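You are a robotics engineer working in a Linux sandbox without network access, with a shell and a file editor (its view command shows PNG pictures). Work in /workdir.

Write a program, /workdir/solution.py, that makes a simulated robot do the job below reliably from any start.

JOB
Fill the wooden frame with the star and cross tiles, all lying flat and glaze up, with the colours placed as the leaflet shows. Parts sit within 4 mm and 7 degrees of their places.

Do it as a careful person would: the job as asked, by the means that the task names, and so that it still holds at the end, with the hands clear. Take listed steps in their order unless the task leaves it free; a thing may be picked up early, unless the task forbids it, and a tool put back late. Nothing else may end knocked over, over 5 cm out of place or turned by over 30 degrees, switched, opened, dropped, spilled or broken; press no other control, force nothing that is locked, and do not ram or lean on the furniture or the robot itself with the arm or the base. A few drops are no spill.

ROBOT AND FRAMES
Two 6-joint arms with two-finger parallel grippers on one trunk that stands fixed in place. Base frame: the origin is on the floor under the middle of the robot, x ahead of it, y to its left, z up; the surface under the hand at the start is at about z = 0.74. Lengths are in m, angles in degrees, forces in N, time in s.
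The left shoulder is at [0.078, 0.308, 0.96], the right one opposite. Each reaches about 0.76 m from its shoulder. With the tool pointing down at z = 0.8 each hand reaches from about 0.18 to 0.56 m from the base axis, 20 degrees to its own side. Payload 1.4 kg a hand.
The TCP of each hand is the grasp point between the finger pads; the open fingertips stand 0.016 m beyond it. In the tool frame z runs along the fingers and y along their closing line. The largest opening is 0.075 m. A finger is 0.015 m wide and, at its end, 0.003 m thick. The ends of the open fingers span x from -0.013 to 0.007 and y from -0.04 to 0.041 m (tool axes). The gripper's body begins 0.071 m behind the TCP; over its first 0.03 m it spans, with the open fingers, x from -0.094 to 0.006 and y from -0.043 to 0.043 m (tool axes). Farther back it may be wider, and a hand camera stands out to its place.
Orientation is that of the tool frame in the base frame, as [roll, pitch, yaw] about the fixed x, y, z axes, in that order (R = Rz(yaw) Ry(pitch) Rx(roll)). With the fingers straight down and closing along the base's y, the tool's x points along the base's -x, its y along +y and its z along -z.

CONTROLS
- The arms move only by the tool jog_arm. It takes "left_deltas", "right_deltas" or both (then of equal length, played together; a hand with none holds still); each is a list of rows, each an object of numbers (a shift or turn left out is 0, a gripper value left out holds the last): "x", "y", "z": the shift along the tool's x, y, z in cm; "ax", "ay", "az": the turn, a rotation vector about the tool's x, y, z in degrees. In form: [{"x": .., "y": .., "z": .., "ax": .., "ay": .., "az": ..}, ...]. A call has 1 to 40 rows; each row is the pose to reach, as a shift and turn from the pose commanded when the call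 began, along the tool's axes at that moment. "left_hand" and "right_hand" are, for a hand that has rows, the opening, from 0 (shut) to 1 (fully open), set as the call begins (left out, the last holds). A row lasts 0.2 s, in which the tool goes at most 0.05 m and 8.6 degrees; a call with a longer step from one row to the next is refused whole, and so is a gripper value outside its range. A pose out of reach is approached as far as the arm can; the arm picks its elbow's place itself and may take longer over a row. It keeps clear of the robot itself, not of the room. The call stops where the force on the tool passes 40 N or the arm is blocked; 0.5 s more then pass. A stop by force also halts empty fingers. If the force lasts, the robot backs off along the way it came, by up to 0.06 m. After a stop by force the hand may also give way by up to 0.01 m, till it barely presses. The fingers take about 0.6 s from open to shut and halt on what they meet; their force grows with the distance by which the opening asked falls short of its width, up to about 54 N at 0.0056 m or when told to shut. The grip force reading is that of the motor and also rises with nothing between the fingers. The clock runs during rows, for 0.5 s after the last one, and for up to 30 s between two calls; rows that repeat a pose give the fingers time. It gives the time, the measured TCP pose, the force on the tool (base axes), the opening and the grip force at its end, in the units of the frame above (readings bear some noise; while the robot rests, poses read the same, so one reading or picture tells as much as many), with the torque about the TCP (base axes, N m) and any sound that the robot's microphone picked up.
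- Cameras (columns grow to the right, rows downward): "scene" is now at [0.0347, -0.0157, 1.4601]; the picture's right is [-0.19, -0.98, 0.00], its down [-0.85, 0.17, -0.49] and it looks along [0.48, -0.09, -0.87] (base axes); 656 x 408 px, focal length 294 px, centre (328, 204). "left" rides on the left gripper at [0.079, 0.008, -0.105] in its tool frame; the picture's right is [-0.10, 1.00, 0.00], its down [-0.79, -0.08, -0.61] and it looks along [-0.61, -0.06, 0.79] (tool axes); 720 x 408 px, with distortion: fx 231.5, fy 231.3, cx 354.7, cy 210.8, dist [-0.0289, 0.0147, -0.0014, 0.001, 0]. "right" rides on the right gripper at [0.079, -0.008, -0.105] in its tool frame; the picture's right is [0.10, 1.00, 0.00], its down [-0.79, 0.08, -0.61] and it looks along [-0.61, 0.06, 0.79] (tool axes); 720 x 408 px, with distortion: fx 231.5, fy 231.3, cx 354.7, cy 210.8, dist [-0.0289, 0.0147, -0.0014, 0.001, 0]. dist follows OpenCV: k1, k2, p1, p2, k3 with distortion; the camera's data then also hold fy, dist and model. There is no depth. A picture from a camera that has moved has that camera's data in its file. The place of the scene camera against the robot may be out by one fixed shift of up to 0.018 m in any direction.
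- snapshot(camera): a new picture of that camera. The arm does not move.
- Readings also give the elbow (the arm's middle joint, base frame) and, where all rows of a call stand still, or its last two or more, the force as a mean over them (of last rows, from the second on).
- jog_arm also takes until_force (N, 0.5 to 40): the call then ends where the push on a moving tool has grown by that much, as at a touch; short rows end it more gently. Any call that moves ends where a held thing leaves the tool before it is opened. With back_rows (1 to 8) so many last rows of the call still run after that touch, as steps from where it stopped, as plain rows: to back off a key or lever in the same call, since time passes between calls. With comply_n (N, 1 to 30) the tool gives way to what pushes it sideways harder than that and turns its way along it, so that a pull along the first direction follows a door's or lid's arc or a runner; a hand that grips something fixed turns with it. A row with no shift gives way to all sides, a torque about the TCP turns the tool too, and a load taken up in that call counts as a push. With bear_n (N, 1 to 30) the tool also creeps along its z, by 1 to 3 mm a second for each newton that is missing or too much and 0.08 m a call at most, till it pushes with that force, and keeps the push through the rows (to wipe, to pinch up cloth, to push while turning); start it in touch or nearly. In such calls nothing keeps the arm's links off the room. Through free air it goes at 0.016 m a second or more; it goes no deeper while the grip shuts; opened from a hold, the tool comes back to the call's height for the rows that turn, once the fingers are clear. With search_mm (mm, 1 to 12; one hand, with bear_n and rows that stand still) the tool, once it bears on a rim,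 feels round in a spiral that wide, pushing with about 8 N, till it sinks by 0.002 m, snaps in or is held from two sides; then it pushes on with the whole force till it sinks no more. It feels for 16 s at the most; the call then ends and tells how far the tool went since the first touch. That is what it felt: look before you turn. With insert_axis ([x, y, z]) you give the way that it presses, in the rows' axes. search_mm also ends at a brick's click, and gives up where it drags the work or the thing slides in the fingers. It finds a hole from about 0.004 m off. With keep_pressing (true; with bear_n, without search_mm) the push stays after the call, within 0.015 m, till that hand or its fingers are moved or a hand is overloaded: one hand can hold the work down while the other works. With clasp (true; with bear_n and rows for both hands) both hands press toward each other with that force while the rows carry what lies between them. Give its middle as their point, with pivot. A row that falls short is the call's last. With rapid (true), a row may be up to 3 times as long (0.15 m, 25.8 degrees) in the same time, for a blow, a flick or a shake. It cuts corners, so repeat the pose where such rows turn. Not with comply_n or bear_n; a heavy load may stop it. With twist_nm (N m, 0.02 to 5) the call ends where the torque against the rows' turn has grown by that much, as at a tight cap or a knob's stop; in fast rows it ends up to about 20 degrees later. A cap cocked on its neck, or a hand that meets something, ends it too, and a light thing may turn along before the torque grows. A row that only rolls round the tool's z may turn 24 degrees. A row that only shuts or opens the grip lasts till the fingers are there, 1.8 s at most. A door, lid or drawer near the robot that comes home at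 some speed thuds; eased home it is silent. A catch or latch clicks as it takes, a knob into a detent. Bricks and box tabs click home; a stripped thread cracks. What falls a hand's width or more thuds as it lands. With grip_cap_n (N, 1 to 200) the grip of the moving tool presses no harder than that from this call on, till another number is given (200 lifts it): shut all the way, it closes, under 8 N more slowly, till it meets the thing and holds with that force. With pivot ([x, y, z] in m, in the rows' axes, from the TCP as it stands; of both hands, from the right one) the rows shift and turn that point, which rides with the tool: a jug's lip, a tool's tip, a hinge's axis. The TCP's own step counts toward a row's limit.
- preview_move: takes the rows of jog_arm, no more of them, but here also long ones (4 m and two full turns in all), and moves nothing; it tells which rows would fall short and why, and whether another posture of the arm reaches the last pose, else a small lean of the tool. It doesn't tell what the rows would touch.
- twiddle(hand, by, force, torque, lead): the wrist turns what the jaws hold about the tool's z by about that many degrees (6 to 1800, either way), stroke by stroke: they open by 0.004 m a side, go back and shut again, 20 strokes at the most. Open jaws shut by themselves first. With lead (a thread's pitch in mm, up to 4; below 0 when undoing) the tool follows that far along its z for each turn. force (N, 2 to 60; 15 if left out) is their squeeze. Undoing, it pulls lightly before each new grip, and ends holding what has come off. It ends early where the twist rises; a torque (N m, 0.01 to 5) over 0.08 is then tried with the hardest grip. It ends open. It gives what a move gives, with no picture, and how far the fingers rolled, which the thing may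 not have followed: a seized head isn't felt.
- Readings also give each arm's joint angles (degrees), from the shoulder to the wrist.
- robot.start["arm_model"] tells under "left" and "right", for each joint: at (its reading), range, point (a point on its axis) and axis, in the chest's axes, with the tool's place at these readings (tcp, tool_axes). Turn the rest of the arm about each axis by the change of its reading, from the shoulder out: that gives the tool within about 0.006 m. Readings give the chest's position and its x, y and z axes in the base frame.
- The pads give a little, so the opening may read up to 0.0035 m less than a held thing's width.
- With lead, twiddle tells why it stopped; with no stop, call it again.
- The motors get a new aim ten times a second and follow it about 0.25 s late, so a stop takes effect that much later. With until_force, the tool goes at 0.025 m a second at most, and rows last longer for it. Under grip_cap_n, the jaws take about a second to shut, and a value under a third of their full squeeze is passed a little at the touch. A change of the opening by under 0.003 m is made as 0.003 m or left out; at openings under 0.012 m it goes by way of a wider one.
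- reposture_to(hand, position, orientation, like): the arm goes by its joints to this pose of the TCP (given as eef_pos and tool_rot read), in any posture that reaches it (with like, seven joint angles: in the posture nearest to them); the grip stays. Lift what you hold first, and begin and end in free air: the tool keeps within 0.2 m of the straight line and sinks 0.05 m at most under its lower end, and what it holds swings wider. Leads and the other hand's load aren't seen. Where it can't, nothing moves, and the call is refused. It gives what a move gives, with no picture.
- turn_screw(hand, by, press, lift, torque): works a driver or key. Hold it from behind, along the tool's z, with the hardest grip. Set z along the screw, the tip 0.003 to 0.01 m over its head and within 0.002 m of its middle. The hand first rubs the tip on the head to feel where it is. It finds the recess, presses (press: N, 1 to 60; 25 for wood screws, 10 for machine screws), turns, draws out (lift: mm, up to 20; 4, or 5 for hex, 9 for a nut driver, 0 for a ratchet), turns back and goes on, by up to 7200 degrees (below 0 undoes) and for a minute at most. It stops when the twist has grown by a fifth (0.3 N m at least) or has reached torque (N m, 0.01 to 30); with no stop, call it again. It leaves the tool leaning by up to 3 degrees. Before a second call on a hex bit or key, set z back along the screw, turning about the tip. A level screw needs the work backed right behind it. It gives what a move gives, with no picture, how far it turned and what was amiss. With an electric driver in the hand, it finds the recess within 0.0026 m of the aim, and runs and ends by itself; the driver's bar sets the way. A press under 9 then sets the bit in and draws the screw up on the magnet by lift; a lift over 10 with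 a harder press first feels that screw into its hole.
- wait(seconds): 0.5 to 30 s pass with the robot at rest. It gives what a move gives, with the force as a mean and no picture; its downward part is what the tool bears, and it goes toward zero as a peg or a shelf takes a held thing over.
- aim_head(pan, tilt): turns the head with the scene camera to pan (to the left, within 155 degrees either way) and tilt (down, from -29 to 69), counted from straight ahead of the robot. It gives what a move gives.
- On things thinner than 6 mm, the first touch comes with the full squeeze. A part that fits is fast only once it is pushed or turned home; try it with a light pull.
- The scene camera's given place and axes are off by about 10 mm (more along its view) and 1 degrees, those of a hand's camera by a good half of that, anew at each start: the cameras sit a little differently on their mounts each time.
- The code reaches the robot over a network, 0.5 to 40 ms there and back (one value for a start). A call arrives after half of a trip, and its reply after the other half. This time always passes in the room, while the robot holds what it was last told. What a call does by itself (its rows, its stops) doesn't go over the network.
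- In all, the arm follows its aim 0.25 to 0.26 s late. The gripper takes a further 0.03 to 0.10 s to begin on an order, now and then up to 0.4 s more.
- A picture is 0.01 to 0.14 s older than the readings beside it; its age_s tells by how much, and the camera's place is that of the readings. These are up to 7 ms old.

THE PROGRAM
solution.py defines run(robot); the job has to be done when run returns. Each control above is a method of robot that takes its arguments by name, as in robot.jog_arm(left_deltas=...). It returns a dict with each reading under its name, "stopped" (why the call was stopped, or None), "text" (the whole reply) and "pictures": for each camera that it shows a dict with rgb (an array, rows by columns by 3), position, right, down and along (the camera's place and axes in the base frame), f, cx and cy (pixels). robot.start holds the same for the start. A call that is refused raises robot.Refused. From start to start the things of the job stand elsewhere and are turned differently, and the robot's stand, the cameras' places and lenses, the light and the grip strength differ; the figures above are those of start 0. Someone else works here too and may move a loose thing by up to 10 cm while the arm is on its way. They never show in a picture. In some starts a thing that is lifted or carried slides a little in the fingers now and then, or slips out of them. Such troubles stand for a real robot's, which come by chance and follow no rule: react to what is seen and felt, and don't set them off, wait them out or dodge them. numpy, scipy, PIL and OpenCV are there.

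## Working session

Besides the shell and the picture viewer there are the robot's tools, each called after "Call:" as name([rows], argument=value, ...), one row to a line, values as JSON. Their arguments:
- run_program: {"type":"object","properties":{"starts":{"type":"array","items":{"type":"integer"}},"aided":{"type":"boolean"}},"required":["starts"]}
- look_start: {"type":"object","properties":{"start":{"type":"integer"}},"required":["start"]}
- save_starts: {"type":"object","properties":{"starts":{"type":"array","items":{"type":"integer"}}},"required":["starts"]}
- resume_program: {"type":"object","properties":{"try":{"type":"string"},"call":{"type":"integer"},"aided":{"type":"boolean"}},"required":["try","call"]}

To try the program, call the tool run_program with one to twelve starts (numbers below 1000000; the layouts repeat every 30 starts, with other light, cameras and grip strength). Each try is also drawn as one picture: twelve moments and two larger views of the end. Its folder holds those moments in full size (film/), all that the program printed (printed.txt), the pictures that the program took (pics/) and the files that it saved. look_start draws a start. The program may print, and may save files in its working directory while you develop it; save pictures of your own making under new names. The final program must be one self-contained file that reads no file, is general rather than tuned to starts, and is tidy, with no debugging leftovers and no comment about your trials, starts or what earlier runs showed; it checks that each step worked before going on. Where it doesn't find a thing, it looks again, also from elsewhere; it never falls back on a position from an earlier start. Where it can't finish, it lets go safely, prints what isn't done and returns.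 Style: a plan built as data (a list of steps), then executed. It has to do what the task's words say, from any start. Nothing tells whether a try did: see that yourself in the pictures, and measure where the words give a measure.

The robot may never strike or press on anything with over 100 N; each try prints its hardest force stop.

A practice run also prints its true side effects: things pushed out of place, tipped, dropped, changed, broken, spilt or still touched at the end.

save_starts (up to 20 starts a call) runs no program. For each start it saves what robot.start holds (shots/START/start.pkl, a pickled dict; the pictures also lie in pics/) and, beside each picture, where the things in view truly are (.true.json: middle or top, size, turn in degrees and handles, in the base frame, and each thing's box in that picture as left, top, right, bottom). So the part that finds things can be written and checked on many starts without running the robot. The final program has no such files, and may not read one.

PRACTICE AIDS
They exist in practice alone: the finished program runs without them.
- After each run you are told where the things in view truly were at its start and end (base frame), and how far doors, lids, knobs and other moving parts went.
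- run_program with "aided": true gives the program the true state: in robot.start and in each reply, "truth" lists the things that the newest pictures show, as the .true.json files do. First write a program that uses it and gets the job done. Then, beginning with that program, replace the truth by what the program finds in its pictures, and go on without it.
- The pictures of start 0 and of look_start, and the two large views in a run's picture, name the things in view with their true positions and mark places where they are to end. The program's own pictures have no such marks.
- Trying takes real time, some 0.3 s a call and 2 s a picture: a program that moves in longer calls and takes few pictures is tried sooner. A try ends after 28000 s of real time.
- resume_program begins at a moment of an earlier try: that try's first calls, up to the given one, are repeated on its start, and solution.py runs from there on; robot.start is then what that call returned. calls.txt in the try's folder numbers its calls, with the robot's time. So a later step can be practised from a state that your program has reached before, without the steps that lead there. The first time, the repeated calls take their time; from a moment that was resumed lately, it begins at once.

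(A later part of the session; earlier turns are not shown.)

```bash
cd /workdir && cat src/a_geometry.py
```

```text
"""Lays the star and cross tiles into the wooden frame, in the order and colours of the leaflet.

The arms are soft and their readings are some millimetres off, so every grip and every insertion is steered by
the hand's own camera: edge models of the frame, the tiles and the fingers are fitted to its pictures.
Lengths are in metres and angles in radians; poses are 4 x 4 matrices.
"""
from collections import Counter
from contextlib import suppress
from dataclasses import dataclass, replace
from functools import cache
from itertools import chain, islice, product
from operator import itemgetter

import cv2
import numpy as np
from numpy.linalg import inv, norm
from scipy.spatial.transform import Rotation

MM = 0.001
DEG = np.pi / 180
first = itemgetter(0)


# ---------------------------------------------------------------- poses

def rigid(rotation=np.eye(3), shift=(0, 0, 0)):
    pose = np.eye(4)
    pose[:3, :3], pose[:3, 3] = rotation, shift
    return pose


def twist(motion):
    """The pose given by a shift and a rotation vector."""
    motion = np.array(motion, float)
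    return rigid(cv2.Rodrigues(motion[3:])[0], motion[:3])


def untwist(pose):
    return np.r_[pose[:3, 3], Rotation.from_matrix(pose[:3, :3]).as_rotvec()]


def shift(x=0.0, y=0.0, z=0.0):
    return rigid(shift=(x, y, z))


def turn(axis, angle):
    return twist(np.eye(6)[3 + "xyz".index(axis)] * angle)


def planar(x, y, yaw, z=0.0):
    return twist([x, y, z, 0, 0, yaw])


def lifted(pose, by):
    return shift(z=by) @ pose


def heading(pose):
    return np.arctan2(pose[1, 0], pose[0, 0])


def lean(pose):
    return np.arccos(np.clip(pose[2, 2], -1, 1))


def level(pose, z):
    """The same place and heading, but flat and at height z."""
    return planar(pose[0, 3], pose[1, 3], heading(pose), z)


def apply(pose, points):
    return points @ pose[:3, :3].T + pose[:3, 3]


def apart(a, b):
    return norm(a[:2, 3] - b[:2, 3])


def wrap(angle, period=2 * np.pi):
    return (angle + period / 2) % period - period / 2


# ---------------------------------------------------------------- the parts
# Each part has its origin on its lattice point, at the height of the glaze.

TABLE = 0.74
TRAY = TABLE + 6 * MM
FRAME_TOP = TABLE + 35 * MM
THICK, GLAZED = 17 * MM, 11.3 * MM      # a tile's height, and that of its sides above the bare foot
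BEVEL = 1.2 * MM                        # by which the foot is narrower all round
RIM = -8 * MM
OUTER, INNER = (82.4 * MM, 114.4 * MM), (64.4 * MM, 96.6 * MM)
S = 32.1 * MM                           # half the pitch of the pattern
A = S / np.sqrt(2)
B = S - A

# How each material's colour differs from that of what lies about it.
TINT = {"wood": (0.8, -0.55, -0.25), "teal": (-0.82, 0.41, 0.41), "yellow": (0.45, 0.35, -0.8),
        "blue": (-0.55, -0.25, 0.8), "white": (0, 0, 0), "unclear": (0, 0, 0),
        "light": (0.58, 0.58, 0.58), "dark": (-0.58, -0.58, -0.58)}
INK = {"yellow": "dark", "white": "dark", "blue": "light", "unclear": "unclear"}


def raised(polygon, z=0.0):
    return np.c_[polygon, np.full(len(polygon), z)]


def repeated(points, times):
    return np.array([apply(turn("z", 2 * np.pi * k / times), raised(points)) for k in range(times)])


def fourfold(quarter):
    return np.vstack(repeated(quarter, 4))[:, :2]


def rectangle(x, y):
    return np.array([(-x, -y), (x, -y), (x, y), (-x, y)])


def inset(polygon, by):
    along = np.roll(polygon, -1, 0) - polygon
    after = along[:, ::-1] * [-1, 1] / norm(along, axis=1)[:, None]
    before = np.roll(after, 1, 0)
    return polygon + by * (after + before) / (1 + (after * before).sum(1))[:, None]


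def along_lines(starts, ends, spacing, marks=(0, 0, 0, 0)):
    """Edge samples: rows of a point, the edge's direction, the tint on its left, and whether it is a mere crease."""
    rows = []
    for a, b in zip(np.array(starts, float), np.array(ends, float)):
        count = max(1, round(norm(b - a) / spacing) - 1)
        rows += [np.r_[a + (b - a) * k / (count + 1), (b - a) / norm(b - a), marks] for k in range(1, count + 1)]
    return np.array(rows)


def around(corners, spacing, marks=(0, 0, 0, 0)):
    return along_lines(corners, np.roll(corners, -1, 0), spacing, marks)


OUTLINE = {kind: raised(inset(np.array(polygon), 0.5 * MM)) for kind, polygon in {
    "star": fourfold([(S, 0), (A, B), (A, A), (B, A)]),
    "cross": fourfold([(S, 0), (A, B), (B, B), (B, A)]),
    "half": [(0, S), (0, -S), (B, -A), (B, -B), (A, -B), (S, 0), (A, B), (B, B), (B, A)],
    "corner": [(0, 0), (S, 0), (A, B), (B, B), (B, A), (0, S)],
}.items()}
DIAMONDS = repeated(np.array([(4.6, 0), (11, -2.7), (17, 0), (11, 2.7)]) * MM, 8)     # printed on each star
MIDDLE = {"star": np.zeros(3), "cross": np.zeros(3), "half": np.array([12 * MM, 0, 0])}
SYMMETRY = {"star": np.pi / 4, "cross": np.pi / 2, "half": 2 * np.pi, "frame": np.pi}
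CORNERS = {kind: np.vstack([outline, outline - [0, 0, THICK]]) for kind, outline in OUTLINE.items()}
STANDS = {"star": [22.5], "cross": [45], "half": [180, 45, -45]}       # the directions of the sides that a tile can stand on
FLIP = shift(z=-THICK) @ turn("x", np.pi)
UPSET = 55 * DEG        # from this lean on a tile counts as standing on edge, or as upside down


def grounded(kind, pose):
    """A tile turned as in pose, moved onto the place and the floor of one that lies flat at the origin."""
    return shift(*-apply(pose, MIDDLE[kind])[:2], -THICK - apply(pose, CORNERS[kind])[:, 2].min()) @ pose


def sideways(off, kind):
    """The farthest that a corner of a tile's foot is from where it belongs, seen from above."""
    foot = OUTLINE[kind] - [0, 0, THICK - 3 * MM]
    return norm((apply(off, foot) - foot)[:, :2], axis=1).max()


def distances(free, cell):
    """How far each cell is from the nearest one that is not free; below 0 within those."""
    outside, inside = (cv2.distanceTransform(np.pad(cells.astype(np.uint8), 1), cv2.DIST_L2, 5) for cells in (free, ~free))
    return (outside - inside)[1:-1, 1:-1] * cell


@dataclass
class Prism:
    outline: np.ndarray     # of its top: anticlockwise, or clockwise for a hollow
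    depth: float
    colour: str
    spacing: float          # of its edge samples
    prints: tuple = ()


class Shape:
    """Upright prisms, as edge samples (each row ends with the number of its prism) and as a map of heights."""
    CELL = 0.5 * MM

    def __init__(self, prisms):
        corners = np.vstack([prism.outline[:, :2] for prism in prisms])
        self.origin = corners.min(0) - 2 * MM
        self.map = np.full(((corners.max(0) - self.origin) / self.CELL + 4).astype(int)[::-1], -1, np.float32)
        parts = []
        for owner, prism in enumerate(prisms):
            cells = ((prism.outline[:, :2] - self.origin) / self.CELL * 16).round().astype(np.int32)
            hollow = cv2.contourArea(cells, oriented=True) < 0
            cv2.fillPoly(self.map, [cells], prism.outline[:, 2].max() - hollow * prism.depth, shift=4)
            tint = TINT[prism.colour]
            parts += [(around(prism.outline, prism.spacing, (*tint, 1)), owner, True),
                      (around(prism.outline - [0, 0, prism.depth], 1.3 * prism.spacing, (*tint, 0)), owner, False),
                      *((around(mark, 1.2 * prism.spacing, (*TINT[INK[prism.colour]], 0)), owner, True) for mark in prism.prints)]
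        self.map = cv2.erode(self.map, np.ones((3, 3)))
        self.samples = np.vstack([np.c_[rows, np.full(len(rows), owner)] for rows, owner, _ in parts])
        self.upper = np.concatenate([[upper] * len(rows) for rows, _, upper in parts])
        beyond = self.samples[:, :3] + 3 * MM * np.cross(self.samples[:, 3:6], (0, 0, 1))
        self.samples[:, 9] *= self.heights(beyond)[:, 0] < beyond[:, 2] - 3 * MM
        self.top = self.samples[self.upper]

    def sample(self, layer, points, outside):
        cells = ((points[..., :2] - self.origin) / self.CELL).astype(np.float32)
        return cv2.remap(layer, cells.reshape(len(cells), -1, 2), None, cv2.INTER_NEAREST, borderValue=outside)

    def heights(self, points):
        return self.sample(self.map, points, -1)

    def hides(self, points, eye):
        sight = eye - points
        rays = points[:, None] + (sight / np.maximum(sight[:, 2:], MM))[:, None] * np.arange(1, 36)[:, None] * MM
        return (self.heights(rays) >= rays[..., 2]).any(1)

    def edges(self, pose, hidden=False):
        """The samples that a camera sees, given the shape's pose in the camera's axes."""
        eye, rows = inv(pose)[:3, 3], self.samples.copy()
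        facing = np.cross(rows[:, 3:6], eye - rows[:, :3])[:, 2] < 0
        rows[:, 9] *= facing
        return rows[~(self.hides(rows[:, :3], eye) | hidden) & (facing | self.upper)]


class Solid:
    """A whole tile with its bare foot, as edge samples for whichever side it is seen from."""

    def __init__(self, plan, kind, colour):
        self.plan, self.within, self.tint = plan, distances(plan.map > -1, plan.CELL), TINT[colour]
        rings = [OUTLINE[kind], OUTLINE[kind] - [0, 0, GLAZED], raised(inset(OUTLINE[kind][:, :2], BEVEL), -THICK)]
        self.samples = np.vstack([*(around(ring, 2.5 * MM) for ring in rings), along_lines(*rings[:2], 2.5 * MM)])

    def cast(self, points, sight):
        """How far before each point its line of sight meets the tile, and whether it meets the glaze there."""
        steps = np.arange(60, -60, -1) * MM
        rays = points[:, None] + steps[:, None] * sight[:, None]
        margin = BEVEL * np.maximum(-GLAZED - rays[..., 2], 0) / (THICK - GLAZED)
        inside = (self.plan.sample(self.within, rays, -1) > margin) & (abs(2 * rays[..., 2] + THICK) < THICK)
        met, ahead = inside.any(1), steps[inside.argmax(1)]
        return np.where(met, ahead, -np.inf), met & (points[:, 2] + ahead * sight[:, 2] > -GLAZED)

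    def edges(self, pose, hidden=False):
        rows = self.samples.copy()
        sight = inv(pose)[:3, 3] - rows[:, :3]
        sight, aside = (way / norm(way, axis=1)[:, None] for way in (sight, np.cross(sight, rows[:, 3:6])))
        (left, on, right), (glazed_left, _, glazed_right) = zip(*(self.cast(rows[:, :3] + k * MM * aside, sight) for k in (1, 0, -1)))
        rows[:, 6:9] = np.outer(1.0 * glazed_left - glazed_right, self.tint)
        rows[:, 9] = (glazed_left == glazed_right) & np.isfinite(left + right)
        return rows[(on < 2 * MM) & ~(hidden | glazed_left & glazed_right)]


@dataclass(eq=False)
class Tile:
    kind: str
    colour: str
    pose: np.ndarray
    slot: np.ndarray = None     # where it belongs, once it lies in the frame

    def slide(self, dx=0.0, dy=0.0, arc=0.0):
        """Moves a laid tile within the play that its slot leaves."""
        off = inv(self.slot) @ shift(dx, dy) @ self.pose @ turn("z", arc / S)
        dx, dy, arc = np.clip([*off[:2, 3], S * heading(off)], -4 * MM, 4 * MM)
        self.pose = self.slot @ planar(dx, dy, arc / S)

    @property
    def middle(self):
        return apply(self.pose, MIDDLE[self.kind])

    @property
    def tipped(self):
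        return lean(self.pose) > DEG

    @property
    def upset(self):
        return lean(self.pose) > UPSET

    def prism(self, spacing, base=np.eye(4)):
        prints = tuple(apply(base @ self.pose, DIAMONDS)) if self.kind == "star" else ()
        return Prism(apply(base @ self.pose, OUTLINE[self.kind]), GLAZED, self.colour, spacing, prints)


@cache
def tile_shape(kind, colour, upset=False):
    plan = Shape([Tile(kind, colour, np.eye(4)).prism(2 * MM)])
    return Solid(plan, kind, colour) if upset else plan


def frame_prisms(laid, base=np.eye(4)):
    """The frame with its fixed corner pieces and the tiles that lie in it."""
    corners = [Tile("corner", "teal", planar(x, y, k * np.pi / 2)) for k, (x, y) in enumerate(rectangle(2 * S, 3 * S))]
    return [Prism(apply(base, raised(rectangle(*OUTER), RIM)), FRAME_TOP + RIM - TABLE, "wood", 3 * MM),
            Prism(apply(base, raised(rectangle(*INNER), RIM)[::-1]), THICK + RIM - 0.4 * MM, "wood", 3.5 * MM),
            *(corner.prism(2.5 * MM, base) for corner in corners), *(tile.prism(4 * MM, base) for tile in laid)]


EMPTY_FRAME, FIXED_PARTS = Shape(frame_prisms([])), len(frame_prisms([]))
```

```bash
cd /workdir && cat src/b_vision.py
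```

```text
# ---------------------------------------------------------------- pictures

class View:
    """A picture, its camera, and a mask of the pixels that the hand covers."""

    def __init__(self, picture):
        self.image = np.asarray(picture["rgb"], np.float32)
        self.focus = np.array([picture["f"], picture.get("fy", picture["f"])])
        self.centre = np.array([picture["cx"], picture["cy"]])
        self.distortion = picture.get("dist", np.zeros(5))
        axes = np.transpose([picture["right"], picture["down"], picture["along"]])
        self.pose = rigid(Rotation.from_matrix(axes).as_matrix(), picture["position"])
        self.free = np.ones(self.image.shape[:2], np.float32)

    def project(self, points):
        """Pixels of points that are given in the camera's axes."""
        depth = np.maximum(points[..., 2], 0.01)
        x, y = np.clip(points[..., 0] / depth, -3, 3), np.clip(points[..., 1] / depth, -3, 3)
        k1, k2, p1, p2, k3 = self.distortion
        r2 = x * x + y * y
        k = 1 + r2 * (k1 + r2 * (k2 + r2 * k3))
        bent = [x * k + 2 * p1 * x * y + p2 * (r2 + 2 * x * x), y * k + p1 * (r2 + 2 * y * y) + 2 * p2 * x * y]
        return np.stack(bent, -1) * self.focus + self.centre

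    def pixels(self, points):
        return self.project(apply(inv(self.pose), points))

    def colours(self, pixels):
        return cv2.remap(self.image, pixels.astype(np.float32), None, cv2.INTER_CUBIC, borderMode=cv2.BORDER_REPLICATE)

    def shows(self, pixels):
        return cv2.remap(self.free, pixels.astype(np.float32), None, cv2.INTER_LINEAR) > 0.99

    def cover(self, points, margin):
        """Masks the convex hull of points that are given in the camera's axes."""
        hull = cv2.convexHull(self.project(points).round().astype(np.int32))
        cv2.fillConvexPoly(self.free, hull, 0)
        cv2.polylines(self.free, [hull], True, 0, 2 * margin)


def ground_grid(middle, reach, cell, z):
    """Points of a level plane, indexed by x and y."""
    steps = [np.arange(-r, r + cell / 2, cell) for r in np.broadcast_to(reach, 2)]
    x, y = np.meshgrid(middle[0] + steps[0], middle[1] + steps[1], indexing="ij")
    return np.stack([x, y, np.full_like(x, z)], -1)


def peaks(scores, least):
    """The cells in which a map has its peaks, the highest first."""
    cells = np.argwhere((scores >= cv2.dilate(scores, np.ones((7, 7)))) & (scores > least))
    return sorted(map(tuple, cells), key=lambda at: -scores[at])


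def search(view, edges, grid, yaws, count):
    """The best poses of a part lying flat in the grid's plane, by the directions of the edges seen there."""
    cell = grid[1, 0, 0] - grid[0, 0, 0]
    pixels = view.pixels(grid)
    top = cv2.GaussianBlur(view.colours(pixels), (0, 0), 0.8)
    dx, dy = np.gradient(top, axis=(0, 1)) / (cv2.blur(top.mean(2), (9, 9))[..., None] + 25)
    field = ((dx + 1j * dy) ** 2).sum(2) / ((dx * dx + dy * dy).sum(2) + 0.04 ** 2) * view.shows(pixels)
    field = np.dstack([field.real, field.imag]).astype(np.float32)
    half = int(norm(edges[:, :2], axis=1).max() / cell) + 2
    field = np.pad(field, ((half, half), (half, half), (0, 0)))
    best, best_yaw = np.zeros(grid.shape[:2]), np.zeros(grid.shape[:2])
    for yaw in yaws:
        cells = (apply(turn("z", yaw), edges[:, :3])[:, :2] / cell).round().astype(int) + half
        doubled = 2 * (np.arctan2(edges[:, 4], edges[:, 3]) + yaw + np.pi / 2)
        template = np.zeros((2 * half + 1, 2 * half + 1, 2), np.float32)
        np.add.at(template, tuple(cells.T), np.c_[np.cos(doubled), np.sin(doubled)] / len(edges))
        score = cv2.matchTemplate(field, template, cv2.TM_CCORR)
        best_yaw[score > best], best = yaw, np.maximum(score, best)
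    return [planar(*grid[at][:2], best_yaw[at], grid[at][2]) for at in peaks(best, 0.2)[:count]]


def all_yaws(kind, step=5 * DEG):
    return np.arange(0, SYMMETRY[kind], step)


def saturate(value, half):
    return value ** 2 / (value ** 2 + half ** 2)


def edge_offsets(view, edges, pixels, along, width):
    """The three likeliest edges across each sample within width pixels: their offsets and their qualities."""
    steps = np.arange(-width - 1.5, width + 1.6, 0.5)
    line = pixels[:, None] + steps[None, :, None] * (along[:, None, ::-1] * [-1, 1])
    profile = np.maximum(sum(view.colours(line + k * along[:, None]) for k in (-1, 0, 1)) / 3, 0) + 10
    slope = norm(profile[:, 4:] - profile[:, :-4] + profile[:, 3:-1] - profile[:, 1:-3], axis=2)
    before, at, after = slope[:, :-2], slope[:, 1:-1], slope[:, 2:]
    offsets = steps[3:-3] + 0.25 * (before - after) / np.minimum(before - 2 * at + after, -1e-9)
    change = np.log(profile[:, :-6] / profile[:, 6:])
    hue, tint, crease = change - change.mean(2, keepdims=True), edges[:, None, 6:9], edges[:, 9:10]
    glare = np.clip((profile[:, :-6].min(2) - 170) / 40, 0, 1) * (tint.sum(2) > -1)
    contrast = np.maximum((change * tint).sum(2), np.maximum(glare * change.mean(2), 0))
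    fitting = np.where(crease, 1 - 0.7 * saturate(norm(hue, axis=2), 0.1), saturate(contrast, 0.04))
    quality = saturate(norm(change, axis=2), 0.12) * np.where(tint.any(2), fitting, 1) * ((at > before) & (at >= after))
    best = np.argsort(-quality, 1)[:, :3]
    quality, offsets = np.take_along_axis(quality, best, 1), np.take_along_axis(offsets, best, 1)
    return np.where(quality > 0, offsets, 0), quality


@dataclass
class Fit:
    pose: np.ndarray        # of the part, in the camera's axes
    amounts: np.ndarray     # of the free motions
    spread: np.ndarray      # their covariance
    score: float            # mean quality of the edges found, 0 to 1
    seen: float             # share of the samples that is in sight


FINE, WIDE = (4, 2.5, 2), (12, 8, 5, 3, 2, 2)


def fit(view, edges, pose, freedom, widths, start=None, play=None):
    """Fits edge samples to the picture, from the part's pose in the camera's axes.

    The columns of freedom are the motions (in the part's axes) that are expected as one standard deviation.
    Play gives further such motions, of single samples; their amounts come first.
    """
    play = np.zeros((len(edges), 3, 0)) if play is None else play
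    inner = play.shape[2]
    amounts = np.r_[np.zeros(inner), np.zeros(freedom.shape[1]) if start is None else start]
    for width in widths:
        now = pose @ twist(freedom @ amounts[inner:])
        points = apply(now, edges[:, :3] + play @ amounts[:inner])
        pixels = view.project(points)
        shown = view.shows(pixels[None])[0] if len(edges) else np.zeros(0, bool)
        used = shown & ((edges[:, 9] == 0) | (width < 5))
        if (shown & (edges[:, 9] == 0)).sum() < 12:
            return Fit(now, amounts, np.eye(len(amounts)), 0.0, 0.0)
        rows, points, pixels = edges[used], points[used], pixels[used]
        along = view.project(points + 0.1 * MM * rows[:, 3:6] @ now[:3, :3].T) - pixels
        along /= norm(along, axis=1)[:, None] + 1e-12
        across = along[:, ::-1] * [-1, 1] * view.focus / points[:, 2:]
        pull = np.c_[across, -(across * points[:, :2]).sum(1) / points[:, 2]] @ now[:3, :3]
        jacobian = np.c_[np.einsum("ni,nik->nk", pull, play[used]), np.c_[pull, np.cross(rows[:, :3], pull)] @ freedom]
        offsets, quality = edge_offsets(view, rows, pixels, along, width)
        step = np.zeros(len(amounts))
        for blur in np.geomspace(width / 2, max(width / 5, 0.7), 5):
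            match = quality * np.exp(-0.5 * ((offsets - (jacobian @ step)[:, None]) / blur) ** 2)
            weights = match / (match.sum(1, keepdims=True) + 0.15) / max(blur, 0.8) ** 2
            information = jacobian.T @ (jacobian * weights.sum(1)[:, None]) + np.eye(len(amounts))
            step = np.linalg.solve(information, jacobian.T @ (weights * offsets).sum(1) - amounts)
        amounts = amounts + step
    score = np.average(match.max(1), weights=1 - 0.7 * rows[:, 9])
    return Fit(pose @ twist(freedom @ amounts[inner:]), amounts, inv(information), score, shown.mean())


def merit(found):
    return found.score * min(1.0, found.seen + 0.4) - 0.002 * found.amounts[-12:] @ found.amounts[-12:]


def best_fit(view, edges, pose, freedom, tries, enough=0.75, play=None):
    """The best of several fits that begin at scattered poses."""
    scatter = np.random.default_rng(0).normal(size=(tries, freedom.shape[1]))
    best = fit(view, edges, pose, freedom, FINE, None, play)
    for start in [None, *scatter]:
        best = max(best, fit(view, edges, pose, freedom, WIDE, start, play), key=merit)
        if merit(best) > enough:
            break
    return best


def glaze(view, kind, pose):
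    """The colour of a tile at a pose in the camera's axes: "unclear" under glare, None if no such glaze is there."""
    def logs(points):
        pixels = view.project(apply(pose, points))[None]
        return np.log(np.maximum(view.colours(pixels)[0], 0) + 5), view.shows(pixels)[0]

    if kind != "star":
        edges = tile_shape(kind, "teal").samples
        colours, shown = logs(edges[:, :3] - 2 * MM * np.cross(edges[:, 3:6], (0, 0, 1)))
        return "teal" if shown.any() and np.percentile(colours[shown] @ [-1, 0.5, 0.5], 70) > 0.33 else None
    spots = DIAMONDS.mean(1)
    (ink, shown), (ground, also) = logs(spots), logs(1.4 * apply(turn("z", np.pi / 8), spots))
    ink, ground = ink[shown & also], ground[shown & also]
    if len(ink) < 3 or abs(contrast := np.median((ink - ground).mean(1))) < 0.05:
        return None
    warmth = np.mean((ink + ground) @ [0.5, 0.5, -1])
    if contrast > 0.2 and warmth < 0.1:
        return "blue"
    if contrast < -0.3 and not -0.25 < warmth < 0.55:
        return "yellow" if warmth > 0 else "white"
    return "unclear"


def loose(x=0.0, y=0.0, z=0.0, tilt=0.0, yaw=0.0):
    """Freedom of a part, in millimetres and degrees."""
    return np.diag([x * MM, y * MM, z * MM, tilt * DEG, tilt * DEG, yaw * DEG])


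def play_of(edges, tiles, spread):
    """How the samples of a frame move when each of the tiles in it shifts along x or y, or turns."""
    play = np.zeros((len(edges), 3, len(tiles), 3))
    for k, tile in enumerate(tiles):
        own = edges[:, 10] == FIXED_PARTS + k
        play[own, :, k, :2] = spread * np.eye(3, 2)
        play[own, :, k, 2] = np.cross((0, 0, spread / S), edges[own, :3] - tile.pose[:3, 3])
    return play.reshape(len(edges), 3, -1)


# Ways in which a fallen tile may lean.
TIPS = [turn("z", way) @ turn("y", tilt * DEG) @ turn("z", -way)
        for tilt, count in ((0, 1), (22, 6), (42, 8)) for way in np.arange(count) * 2 * np.pi / count]


def fallen(view, tile, grid, count, vacant):
    """Poses from which to fit a fallen tile at the vacant places of a grid: leaning, upside down or on edge."""
    flat = list(filter(vacant, search(view, tile_shape(tile.kind, tile.colour).top, grid, all_yaws(tile.kind), 30)))
    pixels = view.pixels(grid)
    tinted = (np.log(np.maximum(view.colours(pixels), 0) + 5) @ TINT[tile.colour] > 0.41) & view.shows(pixels)
    patches = [shift(*grid[at]) for at in peaks(cv2.GaussianBlur(tinted.astype(np.float32), (0, 0), 10), 0.1)]
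    stands = [turn("z", yaw * DEG) @ shift(y=aside * MM) @ grounded(tile.kind, turn("y", np.pi / 2) @ turn("z", -side * DEG))
              for yaw in range(0, 360, 20) for aside in (-7, 7) for side in STANDS[tile.kind]]
    patches = list(filter(vacant, patches))[:2] or [shift(*grid.mean((0, 1)))]
    return [pose @ tip for pose, tip in chain(product(flat[:count], TIPS + [FLIP]), product(patches, stands))]


def fit_among(view, obstacles, tile, pose, freedom, widths):
    """Fits a tile that obstacles may hide in part; its pose and the camera's are given in their axes."""
    shape, there = tile_shape(tile.kind, tile.colour, lean(pose) > UPSET), inv(view.pose) @ pose
    hidden = obstacles.hides(apply(pose, shape.samples[:, :3]) + [0, 0, MM], view.pose[:3, 3])
    return fit(view, shape.edges(there, hidden), there, freedom, widths)


def best_guesses(view, obstacles, tile, seeds):
    """The best few distinct poses to which the fits from some seeds lead."""
    guesses = []
    for found in sorted((fit_among(view, obstacles, tile, seed, loose(4, 4, 4, 8, 8), WIDE) for seed in seeds), key=merit, reverse=True):
        pose = view.pose @ found.pose
        if len(guesses) < 8 and all(abs(apply(guess - pose, CORNERS[tile.kind])).max() > 3 * MM for guess in guesses):
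            guesses.append(pose)
    return guesses


def looks_right(view, tile, pose):
    """Whether the upper face of a tile at a pose shows its glaze, or none if it is upside down."""
    there = inv(view.pose) @ pose
    if lean(pose) > np.pi - UPSET:
        return glaze(view, tile.kind, there @ FLIP) is None
    return lean(pose) > UPSET or glaze(view, tile.kind, there) in (tile.colour, "unclear")


def seated(view, obstacles, tile):
    """The best fit of a tile lying flat within the play of its slot."""
    shifts = [shift(x * MM, y * MM) for x in ((-1, 1, 2.5) if tile.kind == "half" else (-2, 0, 2)) for y in (-2, 0, 2)]
    return max((fit_among(view, obstacles, tile, tile.slot @ off, loose(0.3, 0.3, 0.2, 0.2, 0.8), FINE[1:]) for off in shifts), key=merit)


def resting(obstacles, kind, pose):
    """Whether a tile at a pose lies on the obstacles or the table, neither sunk into them nor above them."""
    face = around(raised(inset(OUTLINE[kind][:, :2], 3 * MM)), 3 * MM)[:, :3]
    points = apply(pose, np.vstack([face, face - [0, 0, THICK]]))
    gaps = points[:, 2] - np.maximum(obstacles.heights(points)[:, 0], TABLE - FRAME_TOP)
    return np.mean(gaps < -5 * MM) < 0.08 and gaps.min() < (7 + 3 * np.sin(lean(pose))) * MM


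def triangulate(views, obstacles, tile):
    """Finds a tile about the place of the given one, however it lies, from several sides; gives scores and poses."""
    for lead, view in enumerate(views):
        grids = [ground_grid(tile.pose[:2, 3], 0.06, 1.5 * MM, z) for z in (-12 * MM, 8 * MM)]
        seeds = [seed for grid in grids for seed in fallen(view, tile, grid, 5, lambda pose: True)]
        for pose in best_guesses(view, obstacles, tile, seeds):
            freedom = loose(5, 5, 8, 8, 5)
            for turn_number, other in enumerate((views * 3)[lead:lead + 2 * len(views)]):
                found = fit_among(other, obstacles, tile, pose, freedom, WIDE[2:] if 0 < turn_number < len(views) else FINE)
                pose = other.pose @ found.pose
                freedom = np.linalg.cholesky(freedom @ found.spread @ freedom.T + loose(0.7, 0.7, 0.7, 0.5, 0.5) ** 2)
            if resting(obstacles, tile.kind, pose) and any(looks_right(other, tile, pose) for other in views):
                fits = [fit_among(other, obstacles, tile, pose, loose(0.6, 0.6, 0.6, 0.5, 0.5), FINE[1:]) for other in views]
                yield np.mean([merit(found) for found in fits]), pose
```

```bash
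cd /workdir && cat src/c_arm.py src/d_plan.py
```

```text
# ---------------------------------------------------------------- the arms

SHOULDER = {"left": np.array([0.06, 0.3, 0.96]), "right": np.array([0.06, -0.3, 0.96])}
UPPER_ARM, FOREARM, WRIST = 0.264, (0.245, 0.06), 0.074
HAND = np.array([0.044, 0, 0.1663])
DOWN = turn("y", np.pi)
JOINT_LOW = np.array([-120, -80, 34, -83, 20, -112]) * DEG
JOINT_HIGH = np.array([120, 110, 165, 83, 160, 112]) * DEG
FRICTION = np.array([0.42, 1.5, 0.55, 0.52, 0.72, 0.6]) * DEG      # by how much each joint trails its command
FAST, SLOW, CREEP = 36 * MM, 8 * MM, 3 * MM                         # steps from row to row
PLATFORM = 0.165                                                    # the hand has to stay ahead of this x
FULL_OPENING = 75 * MM
FINGERTIP = np.array([0, 0, 14.8 * MM])

# One finger in the tool's axes, y counted from its pad: its sections at the tip, at the knee and at the root.
FINGER = np.array([[(6.14, 2.33, 13.54), (6.14, 0, 13.54), (-6.59, 0, 15.11), (-6.59, 2.3, 15.11)],
                   [(7.16, 6.51, -14.44), (7.16, 0, -14.44), (-27.1, 0, -14.44), (-27.1, 5, -14.44)],
                   [(7.86, 24.5, -59.0), (7.86, 0, -59.0), (-57.9, 0, -59.0), (-57.9, 10, -59.0)]]) * MM
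HAND_BODY = np.vstack([raised(rectangle(8 * MM, 62 * MM), z) for z in (-61 * MM, -90 * MM)])
HAND_OUTLINE = np.vstack([HAND_BODY, *([(0.1, 0.03 * side, -0.11), (-0.095, 0.045 * side, -0.08)] for side in (1, -1))])


def fingers(opening):
    return [(FINGER + [0, opening / 2, 0]) * [1, side, 1] for side in (1, -1)]


def finger_edges(opening):
    lines = []
    for tip, knee, root in fingers(opening):
        lines += [(tip[0], knee[0]), (knee[0], (knee[0] + 2 * root[0]) / 3), (tip[2], (knee[2] + root[2]) / 2),
                  (tip[1], tip[2])]
    return along_lines(*zip(*lines), 2 * MM)


def hand_pose(x, y, z, yaw, tilt):
    """The tool pose with the fingertips at x, y, z; with a tilt above 0 they point ahead."""
    return planar(x, y, yaw, z) @ turn("y", -tilt) @ DOWN @ shift(*-FINGERTIP)


def forward(side, q):
    upper = shift(*SHOULDER[side]) @ turn("z", q[0]) @ shift(x=0.02) @ turn("y", q[1]) @ shift(z=UPPER_ARM)
    fore = turn("y", q[2] - np.pi / 2) @ shift(x=FOREARM[0], z=FOREARM[1]) @ turn("y", q[3] - np.pi / 2)
    return upper @ fore @ shift(z=-WRIST) @ turn("x", np.pi / 2 - q[4]) @ turn("z", -q[5]) @ DOWN @ shift(*HAND)


def backward(side, pose):
    """The joint angles for a tool pose; beyond reach they are those of the straight arm."""
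    x, y, z = apply(pose, -HAND) - SHOULDER[side]
    swing = np.arctan2(y, x)
    hand = turn("z", -swing) @ pose @ DOWN
    roll, pitch = np.arcsin(hand[1, 2]), np.arctan2(hand[0, 2], hand[2, 2])
    spin = heading(turn("x", roll) @ turn("y", -pitch) @ hand)
    out, up = np.hypot(x, y) - 0.02 + WRIST * np.sin(pitch), z + WRIST * np.cos(pitch)
    fore = norm(FOREARM)
    span = np.clip(np.hypot(out, up), 0.05, UPPER_ARM + fore - 1e-6)
    shoulder = np.pi / 2 - np.arctan2(up, out) - np.arccos((UPPER_ARM ** 2 + span ** 2 - fore ** 2) / (2 * UPPER_ARM * span))
    elbow = np.pi + np.arctan2(*FOREARM[::-1]) - np.arccos((UPPER_ARM ** 2 + fore ** 2 - span ** 2) / (2 * UPPER_ARM * fore))
    return np.array([swing, shoulder, elbow, np.pi + pitch - shoulder - elbow, np.pi / 2 + roll, -spin])


def carried(pose, motions):
    """Motions (columns of shift and turn) in the axes that pose maps to."""
    turns = pose[:3, :3] @ motions[3:]
    return np.vstack([pose[:3, :3] @ motions[:3] + np.cross(pose[:3, 3], turns.T).T, turns])


def between(a, b, step, swing):
    """Poses on the straight way from a to b, with b."""
    motion = untwist(inv(a) @ b)
    count = int(max(norm(motion[:3]) / step, norm(motion[3:]) / swing)) + 1
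    return [a @ twist(motion * k / count) for k in range(1, count + 1)]


def paced(side, orders, pace):
    """Tool poses through joint angles, slowing down toward the end: the faster the arm goes, the more it strays."""
    rows, left = [orders[-1]], 0.0
    for earlier in orders[-2::-1]:
        motion = untwist(inv(forward(side, earlier)) @ forward(side, rows[-1]))
        gap = max(norm(motion[:3]), 0.3 * norm(motion[3:]))
        while gap > 0:
            step = min(pace, 0.45 * left + pace / 4)
            step = gap if gap < 1.3 * step else step
            rows.append(rows[-1] + (earlier - rows[-1]) * step / gap)
            gap, left = gap - step, left + step
    return [forward(side, q) for q in rows[-2::-1]]


class Arm:
    """One arm with its camera. It learns its joints' friction and the error of their readings as it works."""

    def __init__(self, robot, side):
        self.robot, self.side = robot, side
        self.friction = FRICTION
        self.bias = np.zeros(6)                             # the lead that the command needs besides, as for a load
        self.error = np.zeros(6)                            # true joint angles less those read
        self.doubt = np.zeros((6, 6))                       # the covariance of that
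        self.base = np.eye(4)                               # the shift that makes both arms agree on places
        self.mounts = []                                    # the camera's place on the tool, as the robot gives it
        self.camera = None                                  # and as found from the fingers
        self.note(robot.start)
        self.synchronise()

    @property
    def tool(self):
        return self.base @ forward(self.side, self.joints + self.error)

    def angles(self, pose):
        """The joint angles, as they will read, for a true tool pose."""
        return backward(self.side, inv(self.base) @ pose) - self.error

    def strain(self, pose):
        """How awkward a tool pose is to work in; infinite where it is out of reach."""
        nearest, _, lowest = apply(pose, HAND_OUTLINE).min(0)
        if nearest < PLATFORM + self.base[0, 3] or lowest < TRAY + THICK + 8 * MM or lean(pose @ DOWN) > 50 * DEG:
            return np.inf
        room = np.inf
        for height in (0, 50 * MM):
            q = self.angles(lifted(pose, height))
            if (room := min(room, (q - JOINT_LOW).min(), (JOINT_HIGH - q).min())) < 0:
                return np.inf
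        return (12 * DEG / (room + 4 * DEG)) ** 2 + 0.3 * q[5] ** 2

    def note(self, reply):
        turned = Rotation.from_euler("xyz", reply[self.side + "_tool_rot"], degrees=True)
        self.read = rigid(turned.as_matrix(), reply[self.side + "_eef_pos"])
        self.joints = backward(self.side, self.read)
        self.opening = reply[self.side + "_opening"]

    def synchronise(self):
        """Makes the commanded pose, which rows count from, a known one."""
        self.aim = self.read
        angles = Rotation.from_matrix(self.aim[:3, :3]).as_euler("xyz", degrees=True)
        self.note(self.robot.reposture_to(hand=self.side, position=self.aim[:3, 3].tolist(), orientation=angles.tolist()))

    def motions(self):
        """The tool's motion, in its own axes, for each joint."""
        q, back = self.joints + self.error, inv(self.tool) @ self.base
        return np.transpose([untwist(back @ forward(self.side, q + 1e-5 * one)) / 1e-5 for one in np.eye(6)])

    def command(self, poses, opening=None):
        rows = []
        for last, pose in zip([self.aim, *poses], poses):
            rows += between(last, pose, 0.048, 8.4 * DEG)
        for start in range(0, len(rows), 40):
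            motions = [untwist(inv(self.aim) @ row) * np.repeat([100, 1 / DEG], 3) for row in rows[start:start + 40]]
            order = {self.side + "_deltas": [dict(zip(("x", "y", "z", "ax", "ay", "az"), m.tolist())) for m in motions]}
            if opening is not None:
                order[self.side + "_hand"] = float(np.clip(opening / FULL_OPENING, 0, 1))
            reply = self.robot.jog_arm(**order)
            self.note(reply)
            self.aim = rows[start:start + 40][-1]
            if reply["stopped"] or "out of reach" in reply["text"]:
                self.synchronise()
                return False
        return True

    def follow(self, path, pace, opening=None, rest=2, learn=True):
        """Runs through joint angles (as read), each joint's command leading by its friction."""
        start = reached = self.joints
        if pace == FAST:
            self.bias, learn = self.bias / 2, False
        orders, way = [backward(self.side, self.aim)], np.zeros(6)
        hold = np.maximum(self.friction - 0.6 * DEG, 0)
        idle = np.clip(orders[0] - start - self.bias, -hold, hold)
        for q in path:
            moving = abs(q - reached) > 0.03 * DEG
            way = np.where(moving, np.sign(q - reached), way)
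            lead = self.bias + np.where(way, way * self.friction, idle)
            if len(orders) == 1 and pace < FAST:
                orders.append(reached + lead)
            reached = np.where(moving, q, reached)
            orders.append(reached + lead)
        done = self.command(paced(self.side, orders, pace) + [forward(self.side, orders[-1])] * rest, opening)
        moved = self.joints - start
        self.doubt = self.doubt + np.diag(np.minimum(abs(moved), 0.2 * DEG) + 0.015 * abs(moved) + 0.03 * DEG) ** 2
        if done and learn and rest:
            way = np.where(way, way, np.sign(moved) * (abs(moved) > 0.15 * DEG))
            surprise = abs(way) * (orders[-1] - self.joints - self.bias - way * self.friction)
            self.bias = np.clip(self.bias + 0.5 * surprise, -2 * DEG, 2 * DEG)
            self.friction = np.clip(self.friction + 0.06 * way * surprise, 0.6 * FRICTION, 1.5 * FRICTION)
        return done

    def go(self, *goals, pace=FAST, **options):
        """Takes the tool along straight lines through the goals."""
        poses = []
        for last, goal in zip([self.tool, *goals], goals):
            poses += between(last, goal, 0.04, 7.5 * DEG)
        return self.follow([np.clip(self.angles(pose), JOINT_LOW - 3 * DEG, JOINT_HIGH + 2 * DEG) for pose in poses], pace, **options)

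    def nudge(self, goal, point, slack, **options):
        """A small move of a point of the tool, made by as few of the heavy joints as the slack in height allows."""
        here = shift(*apply(self.tool, point))
        wanted = untwist(inv(here) @ goal @ inv(self.tool) @ here)
        motions = carried(inv(here) @ self.tool, self.motions())
        weights = 1 / np.array([0.2 * MM, 0.2 * MM, slack, 1.2 * DEG, 1.2 * DEG, 0.3 * DEG])
        for joints in ([3, 4, 5], [0, 3, 4, 5], [1, 3, 4, 5], [0, 1, 3, 4, 5], [0, 1, 2, 3, 4, 5]):
            step = np.zeros(6)
            step[joints] = np.linalg.lstsq(motions[:, joints] * weights[:, None], wanted * weights, rcond=None)[0]
            if abs((motions @ step - wanted) * weights).max() < 1:
                break
        return self.follow([self.joints + step], CREEP if norm(wanted[:3]) < 20 * MM else SLOW, **options)

    def haul(self, goal):
        """Moves the tool against a load, keeping half the lead that its command has now."""
        lead = (backward(self.side, self.aim) - self.joints) / 2
        path = [self.angles(pose) + lead for pose in between(self.tool, goal, 0.02, 5 * DEG)]
        self.command([forward(self.side, q) for q in path + path[-1:] * 2])
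        self.doubt = self.doubt + np.eye(6) * (0.5 * DEG) ** 2

    def grip(self, opening):
        """Sets the fingers, with the arm at rest."""
        self.command([self.aim] * 4, opening)

    def relax(self):
        """Takes the push out of the command."""
        self.follow([self.joints], SLOW, rest=3, learn=False)

    def picture(self):
        view = View(self.robot.snapshot(camera=self.side)["pictures"][self.side])
        self.mounts.append(untwist(inv(self.read) @ view.pose))
        self.given = twist(np.median(self.mounts, 0))
        self.joints = backward(self.side, view.pose @ inv(self.given))
        return view

    def calibrate(self):
        """Finds the camera's true place on the hand from the fingers' outline; tells whether that worked."""
        freedom, scores = np.diag([4 * MM, 4 * MM, 6 * MM, 0.4 * DEG, 0.4 * DEG, 0.4 * DEG]), []
        for opening in (45 * MM, FULL_OPENING):
            self.grip(opening)
            view = self.picture()
            camera = self.camera if scores else self.given
            found = best_fit(view, finger_edges(self.opening), inv(camera), carried(camera, freedom), 40, 0.85)
            self.camera, freedom = inv(found.pose), freedom @ np.linalg.cholesky(found.spread)
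            scores.append(found.score)
        spread = np.linalg.solve(self.motions(), loose(5, 5, 5, 3, 3))
        self.doubt = spread @ spread.T
        return min(scores) > 0.65

    def look(self):
        view = self.picture()
        view.pose = self.tool @ self.camera
        for finger in fingers(self.opening):
            for part in (finger[:2], finger[1:]):
                view.cover(apply(inv(self.camera), part.reshape(-1, 3)), 2)
        view.cover(apply(inv(self.camera), HAND_BODY), 4)
        return view

    def freedom(self, pose, own):
        """What a part at this pose may seem to do: its own freedom, and the doubt about the arm."""
        return np.hstack([own, -carried(inv(pose) @ self.tool, self.motions() @ np.linalg.cholesky(self.doubt))])

    def accept(self, view, found):
        """Takes over what a fit tells about the arm, and gives the part's pose."""
        root = np.linalg.cholesky(self.doubt)
        self.error = self.error + root @ found.amounts[-6:]
        self.doubt = root @ found.spread[-6:, -6:] @ root.T
        view.pose = self.tool @ self.camera
        return view.pose @ found.pose


# ---------------------------------------------------------------- choosing grips and places

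GRIP_DEPTH = 4.5 * MM
PAD_LIP = 2.3 * MM      # the fingers touch things this far below their outline
TILTS = np.arange(0, 46, 5) * DEG

# Where the fingertips take each kind of tile (x, y and heading in its axes), its width there, the grip's drawback and
# its steepest tilt: tilted fingers ride up out of a notch.
GRIPS = {"star": [(planar(0, 0, (22.5 + 45 * k) * DEG), 55 * MM, 0, 40 * DEG) for k in range(8)],
         "cross": [(planar(0, 0, (45 + 90 * k) * DEG), 45 * MM, 0, 20 * DEG) for k in range(4)]
         + [(turn("z", 90 * k * DEG) @ shift(-19 * MM), 18 * MM, 1.5, 45 * DEG) for k in range(4)],
         "half": [(planar(15.9 * MM, 0, yaw * DEG), 31 * MM, 0, 40 * DEG) for yaw in (90, -90)]
         + [(planar(19.5 * MM, 0, yaw * DEG), 18 * MM, drawback, 40 * DEG) for yaw, drawback in ((0, 0.5), (180, 4))]
         + [(planar(MM, 0, yaw * DEG), 61 * MM, 4, 20 * DEG) for yaw in (0, 180)]}


def grip_pose(tilt):
    """The tool pose whose pads reach GRIP_DEPTH below the origin and are centred on it at its height."""
    pose = hand_pose(0, 0, 0, 0, tilt)
    tip, knee = apply(pose, FINGER[0, 1:3]), apply(pose, FINGER[1, 1:3])
    sunk = tip[:, 2].min() + GRIP_DEPTH
    section = tip + (knee - tip) * ((sunk - tip[:, 2]) / (knee - tip)[:, 2])[:, None]
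    return shift(-section[:, 0].mean(), 0, -sunk) @ pose


@cache
def fingertips(opening, margin):
    """Points on the ends of both fingers, grown by a margin."""
    points = []
    for side in (1, -1):
        for share in (0, 0.15, 0.3, 0.5):
            section = (1 - share) * FINGER[0] + share * FINGER[1] + margin * np.array([(1, 1, 0), (1, 0, 0), (-1, 0, 0), (-1, 1, 0)])
            section = (section + [0, opening / 2, 0]) * [1, side, 1]
            points += [section, around(section, 3 * MM)[:, :3]]
    return np.vstack(points)


def headroom(obstacles, pose, opening, margin):
    """How far the fingers can sink from a tool pose before they meet an obstacle."""
    points = apply(pose, fingertips(round(opening, 3), margin))
    return (points[:, 2] - obstacles.heights(points)[:, 0]).min() - PAD_LIP


@dataclass
class Grasp:
    arm: Arm
    pose: np.ndarray        # of the tool, in the tile's axes
    tilt: float
    width: float            # of the tile between the pads
    opening: float          # with which the fingers come down
    cost: float
    landing: np.ndarray     # how it sets the tile down, in the axes of one that lies flat


@cache
def all_grasps(arms, kind):
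    return [Grasp(arm, place @ grip_pose(tilt), tilt, width, width, drawback + ((tilt - 8 * DEG) / (25 * DEG)) ** 2, np.eye(4))
            for arm in arms for place, width, drawback, steepest in GRIPS[kind] for tilt in TILTS if tilt < steepest + DEG]


def righting_grasps(arms, tile):
    """A tile on edge is taken by its faces. One that is upside down is turned on edge, or else laid more handily."""
    if lean(tile.pose) < np.pi - UPSET:
        up = np.arctan2(tile.pose[2, 1], tile.pose[2, 0])
        upright = shift(*MIDDLE[tile.kind] - [0, 0, THICK / 2]) @ turn("z", up) @ turn("y", np.pi / 2)
        grips = [(upright @ planar(0, 0, yaw * DEG, rise * MM), THICK, rise / 4) for yaw in (90, -90) for rise in (9, 16)]
        tilts = [(tilt, tilt, tilt / 20) for tilt in (-10, 0, 10, 20, 30)]
    else:
        grips = [(FLIP @ lifted(place, -3 * MM), width, 0) for place, width, _, steepest in GRIPS[tile.kind] if steepest > 30 * DEG]
        tilts = [(43, -49, 0), (43, -38, 1), (-36, 44, 1), (39, -33, 8), (-30, 42, 8), (0, 0, 30), (15, 15, 30), (30, 30, 31)]
    for arm, (place, width, drawback), (tilt, later, detriment) in product(arms, grips, tilts):
        pose = place @ grip_pose(tilt * DEG)
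        landing = grounded(tile.kind, hand_pose(0, 0, 0, 0, later * DEG) @ inv(pose))
        wobble = apply(landing, MIDDLE[tile.kind])[2] / (3 * MM)
        yield Grasp(arm, pose, tilt * DEG, width, width, drawback + detriment + wobble, shift(*22 * MM * landing[:2, 2]) @ landing)


def pickups(arms, tile, obstacles):
    """The grasps that reach a tile with the fingers clear of its neighbours."""
    for grasp in righting_grasps(arms, tile) if tile.upset else all_grasps(arms, tile.kind):
        pose = tile.pose @ grasp.pose
        cost = grasp.cost + grasp.arm.strain(pose)
        for spare, margin, drawback in ((20, 4, 0), (14, 3, 0.5), (9, 2, 2), (6, 1, 6), (4, 0, 12)) if cost < np.inf else ():
            opening = min(grasp.width + spare * MM, FULL_OPENING)
            if min(headroom(obstacles, pose, gap, margin * MM) for gap in (opening, grasp.width + 3 * MM)) > 0:
                yield replace(grasp, opening=opening, cost=cost + drawback)
                break


def insertion(grasp, kind, frame, slot):
    """The cost of setting a tile into a slot with a grasp, and the best of the tile's like turns for that."""
    turned = [slot @ turn("z", spin) for spin in np.arange(0, 6.2, SYMMETRY[kind])]
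    costs = [2 * grasp.arm.strain(frame @ pose @ grasp.pose) for pose in turned]
    return min(costs) + (grasp.tilt / (11 * DEG)) ** 2, turned[np.argmin(costs)]


def snug(slot, empty):
    """Where a tile is best left: a little off its slot, away from the neighbouring slots that are still empty."""
    away = sum((slot[:3, 3] - other[:3, 3] for other in empty if apart(slot, other) < 1.5 * S), np.zeros(3))
    return shift(*1.1 * MM * away / max(norm(away), MM)) @ slot


def leeway(shape, kind, slot):
    """The small shift from its slot at which a tile has the most room to come down."""
    room = distances(shape.map < RIM - MM, shape.CELL)
    outline = apply(slot, around(OUTLINE[kind], 1.5 * MM)[:, :3])
    shifts = ground_grid((0, 0), 2.5 * MM, 0.25 * MM, 0).reshape(-1, 3)
    tight = np.maximum(3 * MM - shape.sample(room, outline + shifts[:, None], 0), 0)
    return shifts[np.argmin((tight ** 2).mean(1) + 0.03 * (shifts ** 2).sum(1))]


class Cloth:
    """The free part of the table, as the scene camera shows it."""
    CELL = 4 * MM

    def __init__(self, view, frame):
        self.grid = ground_grid((0.48, 0), (0.36, 0.68), self.CELL, TABLE)
        pixels = view.pixels(self.grid)
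        colours = np.log(np.maximum(cv2.blur(view.colours(pixels), (3, 3)), 0) + 10)
        beside = (abs(apply(inv(frame), self.grid)[..., :2]) - OUTER).max(2)
        colours -= np.median(colours[(beside > 0.01) & (beside < 0.03)], 0)
        shown = view.shows(pixels)
        bare = shown & (colours.std(2) < 0.04) & (colours.mean(2) > -0.7)
        view.cover(apply(inv(view.pose) @ frame, np.vstack([raised(rectangle(*OUTER), z) for z in (0, TABLE - FRAME_TOP)])), 3)
        self.bare, self.bare_without_frame = (distances(cv2.medianBlur(free.astype(np.uint8), 3) > 0, self.CELL)
                                              for free in (bare, bare | shown & ~view.shows(pixels)))

    def room(self, layer, points):
        cells = ((points - self.grid[0, 0])[:, :2] / self.CELL).round().astype(int)
        return layer[tuple(np.clip(cells, 0, np.array(layer.shape) - 1).T)]


def awkwardness(frame):
    """How far a pose of the frame is from that in which both arms work best."""
    return ((frame[0, 3] - 0.34) / 0.025) ** 2 + (frame[1, 3] / 0.06) ** 2 + ((heading(frame) + 8 * DEG) / (18 * DEG)) ** 2


def wall_grips(shape):
    """Tool poses, in the frame's axes, that pinch a wall where no tile is in the way; each with its drawback."""
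    x, y = np.add(OUTER, INNER) / 2
    places = [planar(side * x, k * S, np.pi / 2) for side in (1, -1) for k in (0, 1, -1)]
    places += [planar(k * S / 2, side * y, 0) for side in (1, -1) for k in (0, -1)]
    grips = [(place @ planar(0, 0, yaw, RIM - MM) @ grip_pose(tilt), (tilt / (20 * DEG)) ** 2 + (place[1, 3] / (40 * MM)) ** 2)
             for place in places for yaw in (0, np.pi) for tilt in TILTS[:-1]]
    return [grip for grip in grips if headroom(shape, grip[0], 36 * MM, MM) > 0]


def drag_path(start, goal):
    """Poses of the frame on its way to a goal; it leaves the gap between the trays before it moves sideways."""
    (dx, dy), swing = goal[:2, 3] - start[:2, 3], heading(goal) - heading(start)
    return [planar(start[0, 3] + dx * t, start[1, 3] + dy * t ** 3, heading(start) + swing * min(1, 1.5 * t), FRAME_TOP)
            for t in (0.2, 0.45, 0.7, 0.85, 1)]


def work_place(cloth, frame):
    """The handiest pose to which the frame can be slid over bare cloth."""
    rim = around(raised(rectangle(*OUTER)), 15 * MM)[:, :3]

    def cost(goal):
        rooms = [cloth.room(cloth.bare_without_frame, apply(pose, rim)).min() for pose in drag_path(frame, goal)]
        return awkwardness(goal) + (np.maximum(14 * MM - np.array(rooms), 0) ** 2).sum() / (7 * MM) ** 2

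    return min((planar(x, frame[1, 3] + y, yaw * DEG, FRAME_TOP) for x in np.arange(0.325, 0.44, 0.015)
                for y in np.arange(-0.14, 0.141, 0.01) for yaw in (-16, -8, 0, 8)), key=cost)
```

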